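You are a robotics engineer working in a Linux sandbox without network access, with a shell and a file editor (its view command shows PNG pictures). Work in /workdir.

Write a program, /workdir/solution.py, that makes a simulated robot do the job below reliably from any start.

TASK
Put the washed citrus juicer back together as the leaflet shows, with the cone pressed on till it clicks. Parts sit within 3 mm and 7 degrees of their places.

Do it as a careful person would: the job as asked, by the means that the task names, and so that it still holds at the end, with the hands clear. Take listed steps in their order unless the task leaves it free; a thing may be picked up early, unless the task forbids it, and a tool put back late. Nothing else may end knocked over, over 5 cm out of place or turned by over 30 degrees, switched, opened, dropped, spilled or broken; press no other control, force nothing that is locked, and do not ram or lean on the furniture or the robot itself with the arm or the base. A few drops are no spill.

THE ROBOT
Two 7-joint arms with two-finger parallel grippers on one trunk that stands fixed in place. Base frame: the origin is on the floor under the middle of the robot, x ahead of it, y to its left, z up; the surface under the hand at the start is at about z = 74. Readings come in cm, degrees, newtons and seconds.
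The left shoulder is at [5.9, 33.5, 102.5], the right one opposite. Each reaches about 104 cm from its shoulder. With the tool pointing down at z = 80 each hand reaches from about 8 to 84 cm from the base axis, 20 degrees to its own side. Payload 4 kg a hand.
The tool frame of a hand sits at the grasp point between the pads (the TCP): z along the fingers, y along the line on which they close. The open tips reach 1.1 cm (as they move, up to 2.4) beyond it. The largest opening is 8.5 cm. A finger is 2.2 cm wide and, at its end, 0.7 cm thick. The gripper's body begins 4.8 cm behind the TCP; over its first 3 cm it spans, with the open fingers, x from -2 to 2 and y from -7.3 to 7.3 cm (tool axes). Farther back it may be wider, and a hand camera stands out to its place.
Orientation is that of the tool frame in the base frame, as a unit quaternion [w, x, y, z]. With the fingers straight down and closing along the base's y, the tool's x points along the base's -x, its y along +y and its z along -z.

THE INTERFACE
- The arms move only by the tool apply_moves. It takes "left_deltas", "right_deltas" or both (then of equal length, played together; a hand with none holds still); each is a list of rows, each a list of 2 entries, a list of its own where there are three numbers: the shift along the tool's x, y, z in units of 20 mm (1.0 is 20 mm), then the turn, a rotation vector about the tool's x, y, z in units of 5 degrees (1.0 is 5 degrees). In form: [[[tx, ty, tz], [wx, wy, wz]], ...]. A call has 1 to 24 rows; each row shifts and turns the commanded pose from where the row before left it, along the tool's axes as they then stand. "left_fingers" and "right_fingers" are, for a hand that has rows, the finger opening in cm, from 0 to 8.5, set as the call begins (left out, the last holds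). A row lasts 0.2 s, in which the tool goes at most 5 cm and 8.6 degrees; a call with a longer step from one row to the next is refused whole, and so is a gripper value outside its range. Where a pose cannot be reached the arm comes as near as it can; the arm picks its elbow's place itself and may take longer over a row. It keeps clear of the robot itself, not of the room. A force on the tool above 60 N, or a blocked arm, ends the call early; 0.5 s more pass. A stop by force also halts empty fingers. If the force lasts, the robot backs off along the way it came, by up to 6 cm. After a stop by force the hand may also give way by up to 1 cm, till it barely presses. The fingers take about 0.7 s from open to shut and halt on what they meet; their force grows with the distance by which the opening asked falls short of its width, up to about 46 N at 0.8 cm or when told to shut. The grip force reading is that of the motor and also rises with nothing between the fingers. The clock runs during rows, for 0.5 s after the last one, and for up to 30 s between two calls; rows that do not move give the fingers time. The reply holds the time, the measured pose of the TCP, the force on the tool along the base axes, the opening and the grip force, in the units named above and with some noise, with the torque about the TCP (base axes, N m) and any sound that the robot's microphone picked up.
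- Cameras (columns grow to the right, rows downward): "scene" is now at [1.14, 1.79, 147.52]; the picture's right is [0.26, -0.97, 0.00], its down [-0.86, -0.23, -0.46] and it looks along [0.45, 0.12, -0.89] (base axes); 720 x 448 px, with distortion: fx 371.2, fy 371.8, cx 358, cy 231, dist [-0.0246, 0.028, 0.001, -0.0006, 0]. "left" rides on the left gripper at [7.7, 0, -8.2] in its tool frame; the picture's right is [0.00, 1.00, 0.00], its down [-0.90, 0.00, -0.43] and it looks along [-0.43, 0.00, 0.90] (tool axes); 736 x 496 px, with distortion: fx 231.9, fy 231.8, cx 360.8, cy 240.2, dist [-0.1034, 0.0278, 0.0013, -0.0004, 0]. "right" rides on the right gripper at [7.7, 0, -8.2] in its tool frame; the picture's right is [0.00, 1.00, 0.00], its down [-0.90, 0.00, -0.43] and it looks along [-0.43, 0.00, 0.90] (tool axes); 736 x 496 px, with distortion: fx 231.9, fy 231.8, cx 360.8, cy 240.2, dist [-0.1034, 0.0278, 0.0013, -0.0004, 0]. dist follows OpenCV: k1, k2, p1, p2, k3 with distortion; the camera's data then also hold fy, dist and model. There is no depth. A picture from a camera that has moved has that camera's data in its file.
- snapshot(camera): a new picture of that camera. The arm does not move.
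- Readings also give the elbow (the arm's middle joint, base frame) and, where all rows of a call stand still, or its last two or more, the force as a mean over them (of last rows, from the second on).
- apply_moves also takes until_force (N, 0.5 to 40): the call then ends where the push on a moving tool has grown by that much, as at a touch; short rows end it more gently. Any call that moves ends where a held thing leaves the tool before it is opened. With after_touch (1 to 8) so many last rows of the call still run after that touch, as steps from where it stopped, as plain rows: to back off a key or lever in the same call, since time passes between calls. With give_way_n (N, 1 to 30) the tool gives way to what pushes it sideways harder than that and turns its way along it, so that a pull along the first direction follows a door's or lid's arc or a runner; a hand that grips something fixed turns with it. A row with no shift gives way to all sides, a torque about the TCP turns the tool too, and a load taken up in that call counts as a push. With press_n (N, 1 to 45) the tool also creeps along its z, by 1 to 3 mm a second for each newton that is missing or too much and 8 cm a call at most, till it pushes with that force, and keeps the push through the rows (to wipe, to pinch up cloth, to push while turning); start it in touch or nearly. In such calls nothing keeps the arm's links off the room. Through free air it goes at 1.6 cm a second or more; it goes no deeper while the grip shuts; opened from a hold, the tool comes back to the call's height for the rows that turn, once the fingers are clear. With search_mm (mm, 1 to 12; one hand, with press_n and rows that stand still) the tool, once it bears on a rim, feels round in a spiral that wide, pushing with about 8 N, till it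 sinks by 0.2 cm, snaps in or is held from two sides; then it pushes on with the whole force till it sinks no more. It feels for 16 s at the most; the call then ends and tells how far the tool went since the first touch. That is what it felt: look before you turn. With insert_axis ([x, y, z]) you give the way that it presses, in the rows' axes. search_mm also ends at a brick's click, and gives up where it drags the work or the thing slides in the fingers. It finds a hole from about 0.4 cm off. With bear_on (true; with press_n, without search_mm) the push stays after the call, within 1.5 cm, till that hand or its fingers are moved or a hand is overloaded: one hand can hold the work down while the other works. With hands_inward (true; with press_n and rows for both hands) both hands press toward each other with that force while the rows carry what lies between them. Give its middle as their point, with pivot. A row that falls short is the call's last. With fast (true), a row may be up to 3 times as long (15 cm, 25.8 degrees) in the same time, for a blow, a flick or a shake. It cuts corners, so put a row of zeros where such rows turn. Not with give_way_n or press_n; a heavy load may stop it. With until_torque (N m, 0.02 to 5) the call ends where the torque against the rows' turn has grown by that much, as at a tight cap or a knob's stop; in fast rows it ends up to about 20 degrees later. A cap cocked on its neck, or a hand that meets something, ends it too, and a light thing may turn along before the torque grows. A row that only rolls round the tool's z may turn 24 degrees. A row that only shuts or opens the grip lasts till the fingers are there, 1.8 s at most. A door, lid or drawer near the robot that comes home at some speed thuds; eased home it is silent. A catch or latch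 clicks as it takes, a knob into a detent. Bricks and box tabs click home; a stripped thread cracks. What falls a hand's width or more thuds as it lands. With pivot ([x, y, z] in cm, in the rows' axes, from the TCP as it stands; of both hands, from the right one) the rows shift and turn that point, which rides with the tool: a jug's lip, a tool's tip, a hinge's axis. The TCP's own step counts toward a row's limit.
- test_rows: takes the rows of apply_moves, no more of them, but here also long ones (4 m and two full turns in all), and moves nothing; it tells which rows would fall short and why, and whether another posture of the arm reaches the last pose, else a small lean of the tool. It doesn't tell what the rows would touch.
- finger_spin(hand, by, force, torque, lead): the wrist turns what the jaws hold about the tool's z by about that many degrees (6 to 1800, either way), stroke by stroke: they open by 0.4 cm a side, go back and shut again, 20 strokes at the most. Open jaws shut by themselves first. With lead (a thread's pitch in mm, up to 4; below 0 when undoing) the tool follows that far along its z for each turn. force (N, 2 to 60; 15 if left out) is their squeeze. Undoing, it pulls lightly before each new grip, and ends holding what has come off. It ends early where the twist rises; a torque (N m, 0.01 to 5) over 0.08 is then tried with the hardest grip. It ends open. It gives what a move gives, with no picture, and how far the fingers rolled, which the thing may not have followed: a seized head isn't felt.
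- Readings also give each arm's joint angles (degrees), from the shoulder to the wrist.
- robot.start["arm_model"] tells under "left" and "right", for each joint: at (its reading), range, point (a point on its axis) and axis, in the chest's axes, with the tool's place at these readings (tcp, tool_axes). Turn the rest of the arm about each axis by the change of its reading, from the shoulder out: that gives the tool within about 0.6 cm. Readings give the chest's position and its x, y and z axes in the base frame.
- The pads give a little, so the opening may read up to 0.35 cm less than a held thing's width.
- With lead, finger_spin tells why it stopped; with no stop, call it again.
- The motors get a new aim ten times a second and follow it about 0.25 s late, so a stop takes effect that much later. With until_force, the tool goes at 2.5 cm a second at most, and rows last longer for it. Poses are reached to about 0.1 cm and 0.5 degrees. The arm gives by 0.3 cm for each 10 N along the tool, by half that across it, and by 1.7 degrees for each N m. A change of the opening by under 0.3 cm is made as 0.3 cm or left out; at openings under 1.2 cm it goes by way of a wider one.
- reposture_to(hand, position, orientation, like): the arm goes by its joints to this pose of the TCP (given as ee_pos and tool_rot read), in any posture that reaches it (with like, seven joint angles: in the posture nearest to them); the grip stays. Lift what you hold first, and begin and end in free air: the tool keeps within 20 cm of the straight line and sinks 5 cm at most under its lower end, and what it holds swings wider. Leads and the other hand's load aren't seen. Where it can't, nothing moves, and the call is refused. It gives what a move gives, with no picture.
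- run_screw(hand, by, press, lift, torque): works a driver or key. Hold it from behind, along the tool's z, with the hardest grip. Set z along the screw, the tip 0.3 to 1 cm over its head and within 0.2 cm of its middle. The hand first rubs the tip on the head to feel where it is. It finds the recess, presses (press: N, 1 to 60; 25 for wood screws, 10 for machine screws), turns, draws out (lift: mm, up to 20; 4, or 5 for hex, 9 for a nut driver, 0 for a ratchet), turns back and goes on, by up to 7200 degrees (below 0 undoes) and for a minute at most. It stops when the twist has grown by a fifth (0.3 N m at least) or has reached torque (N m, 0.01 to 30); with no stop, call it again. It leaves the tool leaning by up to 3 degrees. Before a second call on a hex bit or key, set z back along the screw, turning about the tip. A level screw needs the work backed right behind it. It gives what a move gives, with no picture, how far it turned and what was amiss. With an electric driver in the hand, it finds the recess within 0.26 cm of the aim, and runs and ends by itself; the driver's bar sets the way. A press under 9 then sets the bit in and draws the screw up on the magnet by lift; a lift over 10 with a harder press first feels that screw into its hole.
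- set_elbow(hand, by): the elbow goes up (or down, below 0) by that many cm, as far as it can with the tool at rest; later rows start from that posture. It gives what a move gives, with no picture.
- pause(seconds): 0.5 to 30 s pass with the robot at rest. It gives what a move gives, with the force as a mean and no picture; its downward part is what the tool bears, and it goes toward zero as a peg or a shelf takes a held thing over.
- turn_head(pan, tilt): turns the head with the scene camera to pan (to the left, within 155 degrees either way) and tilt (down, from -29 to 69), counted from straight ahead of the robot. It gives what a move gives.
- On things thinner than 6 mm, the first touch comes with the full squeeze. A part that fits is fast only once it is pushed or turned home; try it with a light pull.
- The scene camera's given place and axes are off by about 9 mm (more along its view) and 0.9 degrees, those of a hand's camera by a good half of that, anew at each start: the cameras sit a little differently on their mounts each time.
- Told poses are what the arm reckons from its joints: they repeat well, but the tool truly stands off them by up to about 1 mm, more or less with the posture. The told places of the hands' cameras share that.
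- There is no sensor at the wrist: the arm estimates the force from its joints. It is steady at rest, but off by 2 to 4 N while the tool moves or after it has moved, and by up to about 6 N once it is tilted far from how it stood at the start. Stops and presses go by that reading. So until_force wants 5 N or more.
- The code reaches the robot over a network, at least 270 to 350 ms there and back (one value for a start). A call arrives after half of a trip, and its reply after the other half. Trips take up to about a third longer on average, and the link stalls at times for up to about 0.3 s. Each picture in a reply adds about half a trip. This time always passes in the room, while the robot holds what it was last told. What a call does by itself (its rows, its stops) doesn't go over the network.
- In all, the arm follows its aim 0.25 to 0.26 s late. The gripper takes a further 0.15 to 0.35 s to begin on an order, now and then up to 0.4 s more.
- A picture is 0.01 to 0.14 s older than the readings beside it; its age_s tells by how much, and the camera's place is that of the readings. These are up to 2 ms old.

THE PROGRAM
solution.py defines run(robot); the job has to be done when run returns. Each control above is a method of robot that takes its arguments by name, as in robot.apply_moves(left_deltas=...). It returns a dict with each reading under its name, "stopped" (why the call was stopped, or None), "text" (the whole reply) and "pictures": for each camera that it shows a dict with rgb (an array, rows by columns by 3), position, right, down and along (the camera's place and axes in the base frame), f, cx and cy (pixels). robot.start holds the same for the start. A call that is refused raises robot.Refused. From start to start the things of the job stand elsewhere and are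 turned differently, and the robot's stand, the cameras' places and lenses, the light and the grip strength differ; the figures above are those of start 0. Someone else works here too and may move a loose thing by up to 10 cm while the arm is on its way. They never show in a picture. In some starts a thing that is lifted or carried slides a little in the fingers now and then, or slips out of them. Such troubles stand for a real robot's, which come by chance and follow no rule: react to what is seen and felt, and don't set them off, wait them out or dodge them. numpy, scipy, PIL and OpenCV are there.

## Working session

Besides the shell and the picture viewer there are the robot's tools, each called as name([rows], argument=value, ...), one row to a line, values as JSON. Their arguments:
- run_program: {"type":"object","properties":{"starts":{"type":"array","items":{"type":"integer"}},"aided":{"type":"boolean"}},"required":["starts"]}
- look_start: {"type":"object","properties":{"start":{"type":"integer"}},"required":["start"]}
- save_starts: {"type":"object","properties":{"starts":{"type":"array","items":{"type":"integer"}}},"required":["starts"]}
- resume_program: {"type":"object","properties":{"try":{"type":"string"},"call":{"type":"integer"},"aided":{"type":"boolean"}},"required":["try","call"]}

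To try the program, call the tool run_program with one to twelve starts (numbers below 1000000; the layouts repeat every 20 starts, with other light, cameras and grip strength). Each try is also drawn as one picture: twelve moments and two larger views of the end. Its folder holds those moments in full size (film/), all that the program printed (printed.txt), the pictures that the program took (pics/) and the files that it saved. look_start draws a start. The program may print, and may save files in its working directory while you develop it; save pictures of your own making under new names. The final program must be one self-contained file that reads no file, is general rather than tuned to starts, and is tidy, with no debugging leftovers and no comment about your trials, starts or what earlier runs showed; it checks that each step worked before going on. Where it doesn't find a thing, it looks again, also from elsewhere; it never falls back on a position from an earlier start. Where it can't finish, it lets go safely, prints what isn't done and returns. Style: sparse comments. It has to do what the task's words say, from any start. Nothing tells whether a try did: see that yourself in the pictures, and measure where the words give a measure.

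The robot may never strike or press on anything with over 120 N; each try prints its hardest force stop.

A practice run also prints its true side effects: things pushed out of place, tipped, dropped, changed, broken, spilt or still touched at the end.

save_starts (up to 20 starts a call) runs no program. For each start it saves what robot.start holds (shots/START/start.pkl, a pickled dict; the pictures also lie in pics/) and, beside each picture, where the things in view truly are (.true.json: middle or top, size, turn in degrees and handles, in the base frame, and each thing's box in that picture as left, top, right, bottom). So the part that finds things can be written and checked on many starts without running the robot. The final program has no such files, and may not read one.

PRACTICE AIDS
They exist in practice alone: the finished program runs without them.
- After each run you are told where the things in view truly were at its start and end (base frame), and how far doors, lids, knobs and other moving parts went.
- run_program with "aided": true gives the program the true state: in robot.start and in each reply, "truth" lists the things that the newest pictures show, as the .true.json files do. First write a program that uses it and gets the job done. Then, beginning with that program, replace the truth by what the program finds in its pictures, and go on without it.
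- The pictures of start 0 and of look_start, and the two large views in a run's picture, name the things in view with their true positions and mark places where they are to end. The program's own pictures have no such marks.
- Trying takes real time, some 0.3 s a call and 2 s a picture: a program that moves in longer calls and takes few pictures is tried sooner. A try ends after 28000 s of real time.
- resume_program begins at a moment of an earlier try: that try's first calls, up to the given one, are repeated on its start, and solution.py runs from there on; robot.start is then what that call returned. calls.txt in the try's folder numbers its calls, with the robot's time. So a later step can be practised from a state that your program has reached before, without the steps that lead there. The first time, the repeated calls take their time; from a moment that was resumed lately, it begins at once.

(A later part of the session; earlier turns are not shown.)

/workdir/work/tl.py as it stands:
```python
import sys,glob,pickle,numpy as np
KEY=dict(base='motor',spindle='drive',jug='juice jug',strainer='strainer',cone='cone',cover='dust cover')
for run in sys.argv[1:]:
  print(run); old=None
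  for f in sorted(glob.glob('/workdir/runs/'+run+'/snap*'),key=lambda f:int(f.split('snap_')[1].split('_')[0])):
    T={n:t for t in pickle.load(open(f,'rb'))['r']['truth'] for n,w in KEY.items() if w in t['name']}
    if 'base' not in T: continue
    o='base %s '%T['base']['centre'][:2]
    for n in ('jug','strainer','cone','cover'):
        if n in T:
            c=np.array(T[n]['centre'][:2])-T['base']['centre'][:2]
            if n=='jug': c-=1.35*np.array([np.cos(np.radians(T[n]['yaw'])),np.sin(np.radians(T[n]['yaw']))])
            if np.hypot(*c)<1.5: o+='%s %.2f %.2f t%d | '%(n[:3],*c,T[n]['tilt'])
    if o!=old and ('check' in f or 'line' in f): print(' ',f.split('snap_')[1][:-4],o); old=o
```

run_program(starts=[59,50,45,55,57,51], aided=true)

```text
start 59: the program ran to its end; ended at 458 s after 235 calls; force stops 0; side effects: none; picture: runs/020_start59/film.png
truly, at the start (base frame, cm): juicer motor base middle [45.2, 9.1, 77.9], turned 87.0 degrees; drive spindle middle [30.6, 19.7, 78.8], turned -60.0 degrees; juice jug middle [28.4, -3.5, 77.4], turned -88.0 degrees; pulp strainer middle [54.6, 43.9, 75.5], turned 178.0 degrees; dust cover middle [45.8, -9.7, 77.8], turned -22.0 degrees; reamer cone middle [41.8, 30.1, 76.6], turned -37.0 degrees; leaflet middle [75.2, 10.2, 87.3], turned -92.0 degrees; spindle holder middle [30.6, 19.7, 75.0], turned -60.0 degrees; ice pack middle [34.5, -41.5, 75.1], turned -90.0 degrees; long divider middle [51.4, -50.0, 77.4], turned -90.0 degrees; short divider middle [47.3, -50.0, 77.4], turned -90.0 degrees; peg rack middle [49.5, -50.0, 75.5], turned -90.0 degrees; dressing pot middle [35.5, -51.0, 76.0], turned -90.0 degrees
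truly, at the end (base frame, cm): juicer motor base middle [45.2, 9.1, 77.9], turned 87.0 degrees; juice jug middle [45.2, 7.7, 83.6], turned -90.0 degrees; pulp strainer middle [45.2, 8.9, 87.5], turned 178.0 degrees; dust cover middle [45.3, 8.9, 91.2], turned -23.0 degrees; reamer cone middle [45.2, 9.1, 89.3], turned -37.0 degrees; dressing pot middle [35.5, -51.0, 76.0], turned -90.0 degrees; short divider middle [47.3, -50.0, 77.4], turned -90.0 degrees; ice pack middle [34.5, -41.5, 75.1], turned -90.0 degrees; spindle holder middle [30.4, 19.6, 75.0], turned -60.0 degrees; long divider middle [51.4, -50.0, 77.4], turned -90.0 degrees; peg rack middle [49.5, -50.0, 75.5], turned -90.0 degrees; lunch box middle [44.5, -70.5, 77.0], turned -90.0 degrees
DROPPED spindle [31.19 18.56 82.61] 
TOUCHED spindle [0.12 -0.29 0.57]
AGAIN spindle
AGAIN spindle
TOUCHED spindle [0.03 0.01 0.46]
AGAIN spindle
HUNT spindle
DROPPED jug [45.39 8.51 92.17] 
HUNT jug
MISSED strainer the strainer sits off the axis

start 50: the program ran to its end; ended at 418 s after 214 calls; force stops 0; side effects: none; picture: runs/020_start50/film.png
truly, at the start (base frame, cm): juicer motor base middle [52.0, 20.0, 77.9], turned -113.0 degrees; drive spindle middle [37.0, 24.3, 78.8], turned -58.0 degrees; juice jug middle [36.8, -2.6, 77.4], turned -111.0 degrees; pulp strainer middle [54.5, 39.3, 75.5], turned 173.0 degrees; dust cover middle [57.9, -10.1, 77.8], turned -90.0 degrees; reamer cone middle [31.7, 34.8, 76.6], turned 51.0 degrees; spindle holder middle [37.0, 24.3, 75.0], turned -58.0 degrees; leaflet middle [79.0, 13.3, 87.3], turned -98.0 degrees; ice pack middle [39.5, -41.5, 75.1], turned -90.0 degrees; short divider middle [52.3, -50.0, 77.4], turned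 -90.0 degrees; dish cloth middle [53.9, 80.1, 91.5], its own corners [[69.4, 64.2, 91.5], [69.7, 94.5, 91.5], [39.3, 95.3, 91.5], [39.1, 65.1, 91.5]], 100% lying open; long divider middle [56.4, -50.0, 77.4], turned -90.0 degrees
truly, at the end (base frame, cm): juicer motor base middle [52.7, 13.6, 77.9], turned -112.0 degrees; drive spindle middle [52.7, 13.6, 84.6], turned -107.0 degrees; juice jug middle [52.9, 12.1, 83.6], turned -86.0 degrees; pulp strainer middle [52.8, 13.4, 87.5], turned 173.0 degrees; dust cover middle [52.9, 13.4, 91.2], turned -75.0 degrees; reamer cone middle [52.7, 13.6, 89.3], turned 51.0 degrees; dressing pot middle [40.5, -51.0, 76.0], turned -90.0 degrees; spindle holder middle [37.0, 24.3, 75.0], turned -58.0 degrees; ice pack middle [39.5, -41.5, 75.1], turned -90.0 degrees; short divider middle [52.3, -50.0, 77.4], turned -90.0 degrees; long divider middle [56.4, -50.0, 77.4], turned -90.0 degrees; peg rack middle [54.5, -50.0, 75.5], turned -90.0 degrees; lunch box middle [49.5, -70.5, 77.0], turned -90.0 degrees
DROPPED spindle [36.35 25.06 82.76] 
TOUCHED spindle [-0.01 0.01 0.56]
AGAIN spindle
AGAIN spindle
TOUCHED spindle [0.07 -0.00 0.53]
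AGAIN spindle
HUNT spindle
AGAIN spindle
DROPPED jug [37.30 -1.34 86.66]

start 45: the program ran to its end; ended at 362 s after 158 calls; force stops 0; side effects: none; picture: runs/020_start45/film.png
truly, at the start (base frame, cm): juicer motor base middle [44.6, 8.4, 77.9], turned 151.0 degrees; drive spindle middle [42.0, 23.9, 78.8], turned -126.0 degrees; juice jug middle [36.5, -12.5, 77.4], turned 3.0 degrees; pulp strainer middle [56.5, 30.3, 75.5], turned -103.0 degrees; dust cover middle [58.4, -12.4, 77.8], turned -89.0 degrees; reamer cone middle [29.6, 31.8, 76.6], turned -81.0 degrees; spindle holder middle [42.0, 23.9, 75.0], turned -126.0 degrees; leaflet middle [77.5, 13.9, 87.3], turned -90.0 degrees; ice pack middle [39.5, -46.5, 75.1], turned -90.0 degrees; short divider middle [52.3, -55.0, 77.4], turned -90.0 degrees; long divider middle [56.4, -55.0, 77.4], turned -90.0 degrees
truly, at the end (base frame, cm): juicer motor base middle [44.6, 8.4, 77.9], turned 151.0 degrees; drive spindle middle [38.8, 18.3, 75.6], turned 54.0 degrees; juice jug middle [36.5, -12.5, 77.4], turned 3.0 degrees; pulp strainer middle [56.5, 30.3, 75.5], turned -103.0 degrees; dust cover middle [58.4, -12.4, 77.8], turned -89.0 degrees; reamer cone middle [29.6, 31.8, 76.6], turned -81.0 degrees; ice pack middle [39.5, -46.5, 75.1], turned -90.0 degrees; spindle holder middle [42.0, 23.9, 75.0], turned -126.0 degrees; dressing pot middle [40.5, -56.0, 76.0], turned -90.0 degrees; short divider middle [52.3, -55.0, 77.4], turned -90.0 degrees; long divider middle [56.4, -55.0, 77.4], turned -90.0 degrees; peg rack middle [54.5, -55.0, 75.5], turned -90.0 degrees
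DROPPED spindle [42.54 22.81 82.65] 
AGAIN spindle
AGAIN spindle
AGAIN spindle
HUNT spindle
TOUCHED spindle [0.05 -0.00 1.81]
AGAIN spindle
TOUCHED spindle [-0.13 -0.09 1.85]
AGAIN spindle
TOUCHED spindle [0.03 -0.13 1.87]
AGAIN spindle
SEARCH spindle
TOUCHED spindle [0.01 0.05 2.08]
AGAIN spindle
TOUCHED spindle [-0.10 0.04 2.07]
AGAIN spindle
TOUCHED spindle [-0.02 -0.04 2.11]
AGAIN spindle
TOUCHED spindle [0.04 -0.03 2.38]
AGAIN spindle
TOUCHED spindle [-0.06 0.10 2.35]
AGAIN spindle
TOUCHED spindle [-0.02 -0.07 2.41]
AGAIN spindle
Stopped: the spindle was not found.
Not in place: spindle, jug, strainer, cone, cover.
The cone was not heard to click.

start 55: the program ran to its end; ended at 383 s after 197 calls; force stops 0; side effects: none; picture: runs/020_start55/film.png
truly, at the start (base frame, cm): juicer motor base middle [49.9, 17.3, 77.9], turned 5.0 degrees; drive spindle middle [32.0, 28.9, 78.8], turned -73.0 degrees; juice jug middle [35.1, -4.4, 77.4], turned -82.0 degrees; pulp strainer middle [47.2, 48.3, 75.5], turned -123.0 degrees; dust cover middle [54.7, -12.3, 77.8], turned 8.0 degrees; reamer cone middle [56.0, 33.8, 76.6], turned -180.0 degrees; spindle holder middle [32.0, 28.9, 75.0], turned -73.0 degrees; ice pack middle [39.5, -36.5, 75.1], turned -90.0 degrees; leaflet middle [77.4, 13.9, 87.3], turned -85.0 degrees
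truly, at the end (base frame, cm): juicer motor base middle [57.7, 19.5, 77.9], turned 6.0 degrees; drive spindle middle [57.7, 19.5, 84.6], turned 6.0 degrees; juice jug middle [57.8, 18.2, 83.6], turned -90.0 degrees; pulp strainer middle [57.8, 19.5, 87.5], turned -133.0 degrees; dust cover middle [57.9, 19.5, 91.2], turned 18.0 degrees; reamer cone middle [57.7, 19.5, 89.3], turned -175.0 degrees; dressing pot middle [40.5, -46.0, 76.0], turned -90.0 degrees; spindle holder middle [32.0, 28.9, 75.0], turned -73.0 degrees; short divider middle [52.3, -45.0, 77.4], turned -90.0 degrees; ice pack middle [39.5, -36.5, 75.1], turned -90.0 degrees; long divider middle [56.4, -45.0, 77.4], turned -90.0 degrees; peg rack middle [54.5, -45.0, 75.5], turned -90.0 degrees; lunch box middle [49.5, -65.5, 77.0], turned -90.0 degrees
MOVED base
DROPPED spindle [59.43 16.81 86.60] 
HUNT spindle
DROPPED strainer [52.80 14.73 90.98] 
HUNT strainer

start 57: the program ran to its end; ended at 289 s after 116 calls; force stops 0; side effects: none; picture: runs/020_start57/film.png
truly, at the start (base frame, cm): juicer motor base middle [47.2, 19.2, 77.9], turned -156.0 degrees; drive spindle middle [30.9, 33.7, 78.8], turned -101.0 degrees; juice jug middle [32.6, -6.2, 77.4], turned -106.0 degrees; pulp strainer middle [46.7, 40.1, 75.5], turned -119.0 degrees; dust cover middle [50.7, -5.5, 77.8], turned 81.0 degrees; reamer cone middle [28.5, 17.2, 76.6], turned -143.0 degrees; leaflet middle [73.7, 9.2, 87.3], turned -96.0 degrees; spindle holder middle [30.9, 33.7, 75.0], turned -101.0 degrees; ice pack middle [34.5, -36.5, 75.1], turned -90.0 degrees; long divider middle [51.4, -45.0, 77.4], turned -90.0 degrees; short divider middle [47.3, -45.0, 77.4], turned -90.0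 degrees; peg rack middle [49.5, -45.0, 75.5], turned -90.0 degrees
truly, at the end (base frame, cm): juicer motor base middle [47.2, 19.2, 77.9], turned -156.0 degrees; drive spindle middle [44.5, 21.6, 81.1], turned -49.0 degrees; juice jug middle [32.6, -6.2, 77.4], turned -106.0 degrees; pulp strainer middle [46.7, 40.1, 75.5], turned -119.0 degrees; dust cover middle [50.7, -5.5, 77.8], turned 81.0 degrees; reamer cone middle [28.5, 17.2, 76.6], turned -143.0 degrees; dressing pot middle [35.5, -46.0, 76.0], turned -90.0 degrees; short divider middle [47.3, -45.0, 77.4], turned -90.0 degrees; spindle holder middle [30.9, 33.7, 75.0], turned -101.0 degrees; long divider middle [51.4, -45.0, 77.4], turned -90.0 degrees; ice pack middle [34.5, -36.5, 75.1], turned -90.0 degrees; peg rack middle [49.5, -45.0, 75.5], turned -90.0 degrees; lunch box middle [44.5, -65.5, 77.0], turned -90.0 degrees
DROPPED spindle [46.93 22.31 86.55] 
HUNT spindle
TOUCHED spindle [0.01 -0.04 1.55]
AGAIN spindle
TOUCHED spindle [-0.05 -0.03 0.96]
AGAIN spindle
TOUCHED spindle [0.04 0.11 0.96]
AGAIN spindle
SEARCH spindle
TOUCHED spindle [0.05 -0.14 1.38]
AGAIN spindle
TOUCHED spindle [-0.01 0.08 1.36]
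AGAIN spindle
TOUCHED spindle [0.08 -0.05 1.40]
AGAIN spindle
Stopped: the spindle was not found.
Not in place: spindle, jug, strainer, cone, cover.
The cone was not heard to click.

start 51: the program ran to its end; ended at 447 s after 237 calls; force stops 0; side effects: none; picture: runs/020_start51/film.png
truly, at the start (base frame, cm): juicer motor base middle [54.8, 5.8, 77.9], turned -85.0 degrees; drive spindle middle [36.5, 25.4, 78.8], turned -112.0 degrees; juice jug middle [39.4, -15.9, 77.4], turned -128.0 degrees; pulp strainer middle [55.6, 32.4, 75.5], turned -82.0 degrees; dust cover middle [34.6, 9.7, 77.8], turned -180.0 degrees; reamer cone middle [42.0, 38.4, 76.6], turned 70.0 degrees; spindle holder middle [36.5, 25.4, 75.0], turned -112.0 degrees
truly, at the end (base frame, cm): juicer motor base middle [54.8, 5.8, 77.9], turned -85.0 degrees; juice jug middle [54.7, 4.3, 83.6], turned -90.0 degrees; pulp strainer middle [54.8, 5.6, 87.5], turned -81.0 degrees; dust cover middle [54.9, 5.6, 91.2], turned -180.0 degrees; reamer cone middle [54.8, 5.7, 89.3], turned 70.0 degrees; spindle holder middle [36.5, 25.3, 75.0], turned -112.0 degrees; ice pack middle [39.5, -46.5, 75.1], turned -90.0 degrees; dressing pot middle [40.5, -56.0, 76.0], turned -90.0 degrees; short divider middle [52.3, -55.0, 77.4], turned -90.0 degrees; long divider middle [56.4, -55.0, 77.4], turned -90.0 degrees; peg rack middle [54.5, -55.0, 75.5], turned -90.0 degrees
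DROPPED spindle [37.33 26.18 82.69] 
TOUCHED spindle [0.10 -0.11 0.55]
AGAIN spindle
TOUCHED spindle [0.03 0.00 0.49]
AGAIN spindle
TOUCHED spindle [-0.05 0.02 0.51]
AGAIN spindle
HUNT spindle
DROPPED jug [55.39 6.20 92.36] 
HUNT jug
MISSED jug the jug sits off the axis
```

```bash
cd /workdir; python work/tl.py 020_start59 020_start50 020_start51 020_start55; for s in 59 50 51 55; do echo == $s; sed -n '/check spindle/,$p' runs/020_start$s/log.txt | grep -E "held|  stack|sink|  off" | sed -E 's/^ *[0-9]+ +[0-9.]+ +//; s/ prior.*//; s/(held \w+ \S+ e\[[^]]*\]\S*).*/\1/; s/ shift.*//; s/\] \[.*/]/' | tr '\n' '|'; echo; done
```

```text
020_start59
  22_line_up base [45.2, 9.1] 
  36_check base [45.2, 9.1] jug -0.10 -0.05 t0 | 
  41_check base [45.2, 9.1] jug -0.10 -0.05 t0 | str -0.10 -0.10 t0 | 
  45_line_up base [45.2, 9.1] jug -0.10 -0.05 t0 | 
  46_check base [45.2, 9.1] jug -0.10 -0.05 t0 | str 0.00 0.00 t0 | 
  51_check base [45.2, 9.1] jug -0.10 -0.05 t0 | str 0.00 0.00 t0 | con 0.00 0.00 t0 | 
  57_check base [45.2, 9.1] jug -0.00 -0.05 t0 | str 0.00 -0.20 t0 | con 0.00 0.00 t0 | cov 0.10 -0.20 t0 | 
020_start50
  27_line_up base [52.7, 13.6] 
  36_check base [52.7, 13.6] jug 0.11 -0.15 t0 | 
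  41_check base [52.7, 13.6] jug 0.11 -0.15 t0 | str 0.10 -0.10 t0 | 
  46_check base [52.7, 13.6] jug 0.11 -0.15 t0 | str 0.10 -0.10 t0 | con 0.00 -0.10 t0 | 
  51_line_up base [52.7, 13.6] jug 0.11 -0.15 t0 | str 0.10 -0.10 t0 | con 0.00 0.00 t0 | 
  53_check base [52.7, 13.6] jug 0.11 -0.15 t0 | str 0.10 -0.20 t0 | con 0.00 0.00 t0 | cov 0.20 -0.20 t0 | 
020_start51
  22_line_up base [54.8, 5.8] 
  36_check base [54.8, 5.8] jug -0.00 -0.15 t0 | 
  40_line_up base [54.8, 5.8] 
  41_check base [54.8, 5.8] jug -0.10 -0.15 t0 | 
  46_check base [54.8, 5.8] jug -0.10 -0.15 t0 | str 0.00 -0.10 t0 | 
  51_check base [54.8, 5.8] jug -0.10 -0.15 t0 | str 0.00 -0.10 t0 | con 0.00 -0.10 t0 | 
  57_check base [54.8, 5.8] jug -0.10 -0.15 t0 | str 0.00 -0.20 t0 | con 0.00 -0.10 t0 | cov 0.10 -0.20 t0 | 
020_start55
  19_line_up base [57.7, 19.5] 
  25_check base [57.7, 19.5] jug 0.10 0.05 t0 | 
  38_check base [57.7, 19.5] jug 0.10 0.05 t0 | str 0.00 0.00 t0 | 
  43_check base [57.7, 19.5] jug 0.10 0.05 t0 | str 0.00 0.00 t0 | con 0.00 0.00 t0 | 
  49_check base [57.7, 19.5] jug 0.10 0.05 t0 | str 0.10 0.00 t0 | con 0.00 0.00 t0 | cov 0.20 0.00 t0 | 
== 59
held jug 0.60 e[0.02 -0.00 0.03]t1.0/0|stack base 1.00 e[-0.09 -0.08 0.01]t0.0/0|sink True 0.05 [0.01 0.03]|off jug [-0.03 -0.13]|held strainer 0.74 e[0.00 -0.01 -0.02]t0.5/1|stack base 0.66 e[-0.06 -0.08 -0.01]t0.0/0|sink True -0.08 [0.01 -0.06]|off strainer [-0.12 -0.17]|held strainer 0.67 e[0.03 0.00 -0.03]t0.3/0|stack base 0.66 e[-0.08 -0.03 -0.00]t0.0/0|sink True -0.08 [0.01 0.02]|off strainer [-0.06 -0.08]|held cone 0.71 e[0.01 -0.01 0.02]t0.2/0|stack strainer 0.77 e[-0.09 -0.09 0.04]t0.0/0|sink True 0.07 [0.09 -0.00]|off strainer [-0.15 0.04]|held cover 0.59 e[-0.02 -0.01 -0.01]t0.3/2|stack strainer 1.00 e[-0.11 -0.16 0.02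]t0.0/0|sink True 0.10 [0.07 -0.05]|off cover [0.08 -0.14]|
== 50
held jug 0.72 e[0.05 0.07 0.06]t0.5/0|stack base 1.00 e[0.16 -0.00 0.02]t0.0/0|sink True 0.01 [-0.01 -0.01]|off jug [0.02 -0.10]|held strainer 0.87 e[0.13 0.07 -0.04]t0.5/1|stack base 0.71 e[0.14 -0.03 -0.01]t0.0/0|sink True -0.10 [0.04 0.01]|off strainer [0.03 -0.07]|held cone 0.71 e[0.04 0.05 0.14]t0.5/0|stack strainer 0.67 e[0.01 0.07 0.09]t0.0/0|sink True 0.08 [0.05 -0.03]|off strainer [-0.08 -0.01]|held cover 0.75 e[0.03 0.14 -0.04]t0.5/1|stack strainer 0.98 e[0.05 0.07 0.02]t0.0/0|sink True 0.37 [-0.11 -0.04]|held cover 0.57 e[0.01 0.11 0.13]t1.0/0|off cover [0.11 -0.10]|
== 51
held jug 0.70 e[-0.11 0.04 0.03]t0.2/0|stack base 1.00 e[-0.14 -0.07 0.00]t0.0/0|sink True 0.03 [0.06 -0.04]|off jug [-0.31 -0.14]|held jug 0.71 e[-0.08 0.01 0.05]t0.6/1|stack base 1.00 e[-0.14 -0.08 0.00]t0.0/0|sink True 0.04 [0.09 -0.02]|off jug [-0.05 -0.09]|held strainer 0.74 e[-0.05 0.07 -0.03]t0.5/0|stack base 0.58 e[-0.12 -0.08 -0.01]t0.0/0|sink True -0.09 [0.07 -0.07]|off strainer [0.02 -0.10]|held cone 0.71 e[0.02 -0.05 -0.05]t0.1/1|stack strainer 0.89 e[-0.05 -0.07 0.01]t0.0/0|sink True 0.02 [0.00 -0.05]|off strainer [-0.08 0.02]|held cover 0.54 e[0.00 0.03 0.06]t1.1/1|stack strainer 0.97 e[-0.08 -0.05 0.01]t0.0/0|sink True 0.09 [-0.02 0.02]|off cover [0.05 -0.11]|
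== 55
held jug 0.73 e[0.02 0.02 -0.03]t0.3/0|stack base 1.00 e[0.10 0.04 0.01]t0.0/0|sink True 0.01 [0.01 0.01]|off jug [0.06 -0.01]|held strainer 0.74 e[-0.05 -0.07 -0.02]t0.6/0|stack base 0.73 e[0.04 -0.03 -0.01]t0.0/0|sink True -0.09 [-0.01 -0.02]|off strainer [0.03 0.05]|held cone 0.56 e[0.02 -0.07 -0.04]t0.2/0|stack strainer 0.90 e[0.02 0.02 0.03]t0.0/0|sink True 0.02 [0.09 0.00]|off strainer [-0.09 0.05]|held cover 0.74 e[-0.04 0.12 -0.11]t0.7/1|stack strainer 0.97 e[0.05 0.08 0.01]t0.0/0|sink True -0.04 [-0.07 0.00]|off cover [0.12 0.00]|
```

```bash
cd /workdir && wc -l work/src/* && cat work/build.py && cat work/src/a_geo.py work/src/b_view.py work/src/c_fit.py
```

```text
  104 work/src/a_geo.py
   90 work/src/b_view.py
   92 work/src/c_fit.py
  203 work/src/d_parts.py
  175 work/src/e_arm.py
  101 work/src/f_bench.py
  439 work/src/h_job.py
 1204 total
import glob,sys
s=''.join(open(f).read() for f in sorted(glob.glob('/workdir/work/src/*.py')))
if sys.argv[1:]==['final']: s=''.join(l for l in s.splitlines(True) if not l.rstrip().endswith('#DEV'))
else: s+=open('/workdir/work/devwrap.py').read()+''.join(open(f).read() for f in sys.argv[1:])
compile(s,'s','exec'); open('/workdir/solution.py','w').write(s); print(len(s.splitlines()),'lines')
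"""Assembles the citrus juicer with the left arm. Units: cm, degrees, newtons."""
from contextlib import suppress
from dataclasses import dataclass
from functools import cache, cached_property

import cv2
import numpy as np
from scipy.ndimage import gaussian_filter1d, label, map_coordinates
from scipy.optimize import least_squares
from scipy.spatial import ConvexHull
from scipy.spatial.transform import Rotation

TABLE = 74.0
UP = np.array([0.0, 0.0, 1.0])
DOWN = np.diag([-1.0, 1.0, -1.0])


# ---------------------------------------------------------------- geometry

def turn(vector):
    return Rotation.from_rotvec(np.asarray(vector, float), degrees=True).as_matrix()


def turn_vector(matrix):
    return Rotation.from_matrix(matrix).as_rotvec(degrees=True)


def pointing(yaw, lean=0.0):
    """Fingers down, hand camera looking along yaw; the wrist leans that way too."""
    return turn(yaw * UP) @ turn([0, lean, 0]) @ DOWN


def heading(v):
    return np.degrees(np.arctan2(v[1], v[0]))


def level(yaw):
    return np.array([np.cos(np.radians(yaw)), np.sin(np.radians(yaw)), 0.0])


def wrap(angle):
    return (angle + 180) % 360 - 180


def length(v):
    return np.linalg.norm(v, axis=-1)


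class Pose:
    def __init__(self, p=(0, 0, 0), R=None):
        self.p = np.array(p, float)
        self.R = np.eye(3) if R is None else R

    def __call__(self, points):
        return np.asarray(points, float) @ self.R.T + self.p

    def __matmul__(self, other):
        return Pose(self(other.p), self.R @ other.R)

    def inverse(self):
        return Pose(-self.R.T @ self.p, self.R.T)

    def shifted(self, by):
        return Pose(self.p + by, self.R)

    def turned(self, vector, about):
        R = turn(vector)
        return Pose(about + R @ (self.p - about), R @ self.R)

    @property
    def axis(self):
        return self.R[:, 2]

    @property
    def tilt(self):
        return np.degrees(np.arccos(np.clip(self.R[2, 2], -1, 1)))


def angle_between(a, b):
    return np.degrees(np.arccos(np.clip((np.sum(a.R * b.R) - 1) / 2, -1, 1)))


def rings(*profile, n=72):
    a = np.arange(n) * 2 * np.pi / n
    return np.vstack([np.c_[r * np.cos(a), r * np.sin(a), np.full(n, h)] for r, h in profile])


def rod(radius, *ends):
    ball = rings(*[(np.cos(a), np.sin(a)) for a in np.linspace(-1.35, 1.35, 7)], n=16)
    return np.vstack([radius * ball + (x, 0, h) for x, h in ends])


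def finger_reach(opening):
    return 2.4 - 1.3 * (opening / 8.5) ** 2.3


def finger_blocks(opening):
    """Corner points of convex blocks that cover the gripper, in the tool frame."""
    y, z = opening / 2, finger_reach(opening)
    sides = [(1.1, [(y, z), (y + 0.7, z), (y, z - 4), (y + 1.3, z - 4)]),
             (1.9, [(y, z - 4.6), (y + 2.5, z - 4.5), (0, -9), (6, -9)]),
             (1.9, [(0, -6.3), (3.7, -6.3), (0, -9), (3.7, -9)])]
    return [np.array([(x, s * b, c) for x in (-half, half) for b, c in corners])
            for s in (-1, 1) for half, corners in sides]


# ---------------------------------------------------------------- pictures

LENS = Pose([7.7, 0, -8.2], turn([0, -25.5, 0]) @ turn([0, 0, 90]))


class Camera:
    """What is learnt about a camera: its colour balance and how it sits on its mount."""

    def __init__(self, picture):
        self.mount = np.zeros(6)
        self.slack = 0.8
        self.grey = np.ones(3)
        view = View(picture, self)
        x, y = np.mgrid[28:58, -25:42]
        uv = view.project(np.c_[x.ravel(), y.ravel(), np.full(x.size, TABLE)])
        column, row = uv[view.sees(uv)].astype(int).T
        self.grey = np.median(view.rgb[row, column], axis=0)


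class View:
    def __init__(self, picture, camera, tcp=None, opening=0.0):
        self.camera = camera
        self.rgb = (np.asarray(picture["rgb"]) / camera.grey).astype(np.float32)
        axes = np.array([picture[k] for k in ("right", "down", "along")], float).T
        self.told = Pose(picture["position"], Rotation.from_matrix(axes).as_matrix())
        self.focal = np.array([picture["f"], picture.get("fy", picture["f"])])
        self.centre = np.array([picture["cx"], picture["cy"]])
        self.dist = np.array(picture.get("dist", [0] * 5), float)
        self.hidden = np.zeros(self.rgb.shape[:2], np.uint8)
        if tcp is not None:
            self.hand = Pose(tcp, self.told.R @ LENS.R.T)
            self.told = self.hand @ LENS
            for block in finger_blocks(opening):
                self.hide(self.hand(block))

    def pose(self, mount=None):
        mount = self.camera.mount if mount is None else mount
        return self.told @ Pose(mount[:3], turn(mount[3:]))

    def project(self, points, mount=None):
        q = self.pose(mount).inverse()(points)
        depth = np.maximum(q[..., 2], 0.2 * length(q))
        x, y = q[..., 0] / depth, q[..., 1] / depth
        k1, k2, p1, p2, k3 = self.dist
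        r2 = x * x + y * y
        g = 1 + r2 * (k1 + r2 * (k2 + r2 * k3))
        return self.centre + self.focal * np.stack([x * g + 2 * p1 * x * y + p2 * (r2 + 2 * x * x),
                                                    y * g + 2 * p2 * x * y + p1 * (r2 + 2 * y * y)], -1)

    def hide(self, points):
        hull = cv2.convexHull(np.round(self.project(points)).astype(np.int32))
        cv2.fillConvexPoly(self.hidden, hull, 1)
        cv2.polylines(self.hidden, [hull], True, 1, 5)

    def sees(self, uv):
        size = np.array(self.hidden.shape[::-1])
        inside = np.all((uv > 3) & (uv < size - 4), axis=-1)
        at = np.clip(np.round(uv), 0, size - 1).astype(int)
        return inside & (self.hidden[at[..., 1], at[..., 0]] == 0)

    # Channels whose steps mark the parts' edges.
    @cached_property
    def light(self):
        return self.rgb.mean(axis=2)

    @cached_property
    def dark(self):
        return -np.sqrt(self.light)

    @cached_property
    def red(self):
        return self.rgb[..., 0] - self.rgb[..., 2]

    @cached_property
    def either(self):
        return np.array([2 * self.red, self.light])

    @cached_property
    def glint(self):
        return 3 * self.light

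    @cached_property
    def shade(self):
        return -self.glint

    @cached_property
    def gap(self):
        return -self.red


# ---------------------------------------------------------------- fitting outlines

def outline(view, pose, points, count=100):
    """Points along the silhouette of a convex piece, with their pixels and outward normals."""
    uv = view.project(pose(points))
    hull = cv2.convexHull(uv.astype(np.float32), returnPoints=False).ravel()
    after = np.roll(hull, -1)
    sides = uv[after] - uv[hull]
    ends = np.cumsum(length(sides))
    along = np.linspace(0, ends[-1], int(np.clip(ends[-1] / 2.5, 12, count)), endpoint=False)
    k = np.searchsorted(ends, along, side="right")
    back = ((ends[k] - along) / length(sides[k]))[:, None]
    normals = sides[k][:, ::-1] * (1, -1) / length(sides[k])[:, None]
    samples = points[hull[k]] * back + points[after[k]] * (1 - back)
    return samples, view.project(pose(samples)), normals, uv[hull].astype(np.float32)


def nearest_steps(image, uv, normals, reach):
    """Distance along each normal to where the image falls most steeply, and whether it does.
    In an image of several layers a change either way counts."""
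    t = np.arange(-reach - 1.5, reach + 1.6, 0.5)
    line = uv[:, None] + t[:, None] * normals[:, None]
    across = normals[:, None, ::-1] * (1, -1)
    values = [sum(map_coordinates(layer, (line + s * across).T[::-1], order=1, mode="nearest").T
                  for s in (-1, 0, 1)) / 3 for layer in image.reshape(-1, *image.shape[-2:])]
    fall = -2 * gaussian_filter1d(values, 1.2, axis=2, order=1, mode="nearest")
    fall = fall[0] if len(fall) == 1 else np.linalg.norm(fall, axis=0)
    a, b, c = fall[:, :-2], fall[:, 1:-1], fall[:, 2:]
    peaks = b * ((b > a) & (b >= c)) * np.exp(-0.5 * (t[1:-1] / reach) ** 2)
    k = (np.arange(len(uv)), peaks.argmax(axis=1))
    bend = np.minimum(a[k] - 2 * b[k] + c[k], -1e-9)
    return t[1:-1][k[1]] + np.clip(0.25 * (a[k] - c[k]) / bend, -0.5, 0.5), (peaks[k] > 0) & (b[k] > 0.03)


def match_edges(view, pieces, pose, reach, floor):
    """Pairs the part's visible outline points with edges in the picture."""
    lines = [outline(view, pose, points) for _, points in pieces]
    found = [(np.zeros((0, 3)), np.zeros((0, 2)), np.zeros((0, 2)), np.zeros(0, bool), np.zeros(0, str))]
    for (channel, _), (samples, uv, normals, hull) in zip(pieces, lines):
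        keep = view.sees(uv) & (pose(samples)[:, 2] > floor)
        for (other, _), (*_, cover) in zip(pieces, lines):
            if other == channel in ("dark", "red") and cover is not hull:
                keep &= [cv2.pointPolygonTest(cover, tuple(q), True) < -0.5 for q in uv]
        if keep.any():
            offset, real = nearest_steps(getattr(view, channel), uv[keep], normals[keep], reach)
            edges = uv[keep] + offset[:, None] * normals[keep]
            found.append((samples[keep], edges, normals[keep], real, np.full(len(real), channel)))
    return [np.concatenate(column) for column in zip(*found)]


def share_found(hits, channels):
    """The share of the outline that lies on edges; no channel outweighs the others by its length."""
    _, index, counts = np.unique(channels, return_inverse=True, return_counts=True)
    weights = np.minimum(30 / counts, 1)[index]
    return hits @ weights / max(weights.sum(), 25)


def fit(pieces, pose, views, spread, reach=(6, 3, 1.5), frame=None, floor=0.0, calibrate=False):
    """Moves a pose onto the edges seen in the views. spread is its prior spread (shift, turn)
    in the axes and about the origin of frame. Returns it with each view's share of edge found."""
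    frame = frame or Pose(pose.p)
    spread = np.r_[spread, [0.6] * 6 if calibrate else []]
    free = np.flatnonzero(spread)
    mount = views[0].camera.mount

    def unpack(x):
        full = np.zeros(len(spread))
        full[free] = x * spread[free]
        moved = pose.turned(frame.R @ full[3:6], frame.p).shifted(frame.R @ full[:3])
        return moved, full[6:] if calibrate else None

    def errors(moved, trial):
        return [((view.project(moved(samples), trial) - edges) * normals).sum(axis=1)
                for view, (samples, edges, normals, *_) in zip(views, matches)]

    def residuals(x):
        e = np.concatenate([e[m[3]] for e, m in zip(errors(*unpack(x)), matches)]) / (0.25 * width)
        return np.r_[0.5 * np.sign(e) * np.sqrt(np.log1p(e * e)), x]

    x = np.zeros(len(free))
    if calibrate:
        x[-6:] = mount / spread[-6:]
    for width in reach:
        matches = [match_edges(view, pieces, unpack(x)[0], width, floor) for view in views]
        if len(free):
            x = least_squares(residuals, x, method="lm", max_nfev=15 * len(free), ftol=1e-4).x
        if calibrate:
            mount[:] = unpack(x)[1]
    shares = [share_found(m[3] & (abs(e) < 0.8), m[4]) for e, m in zip(errors(*unpack(x)), matches)]
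    return unpack(x)[0], shares
```

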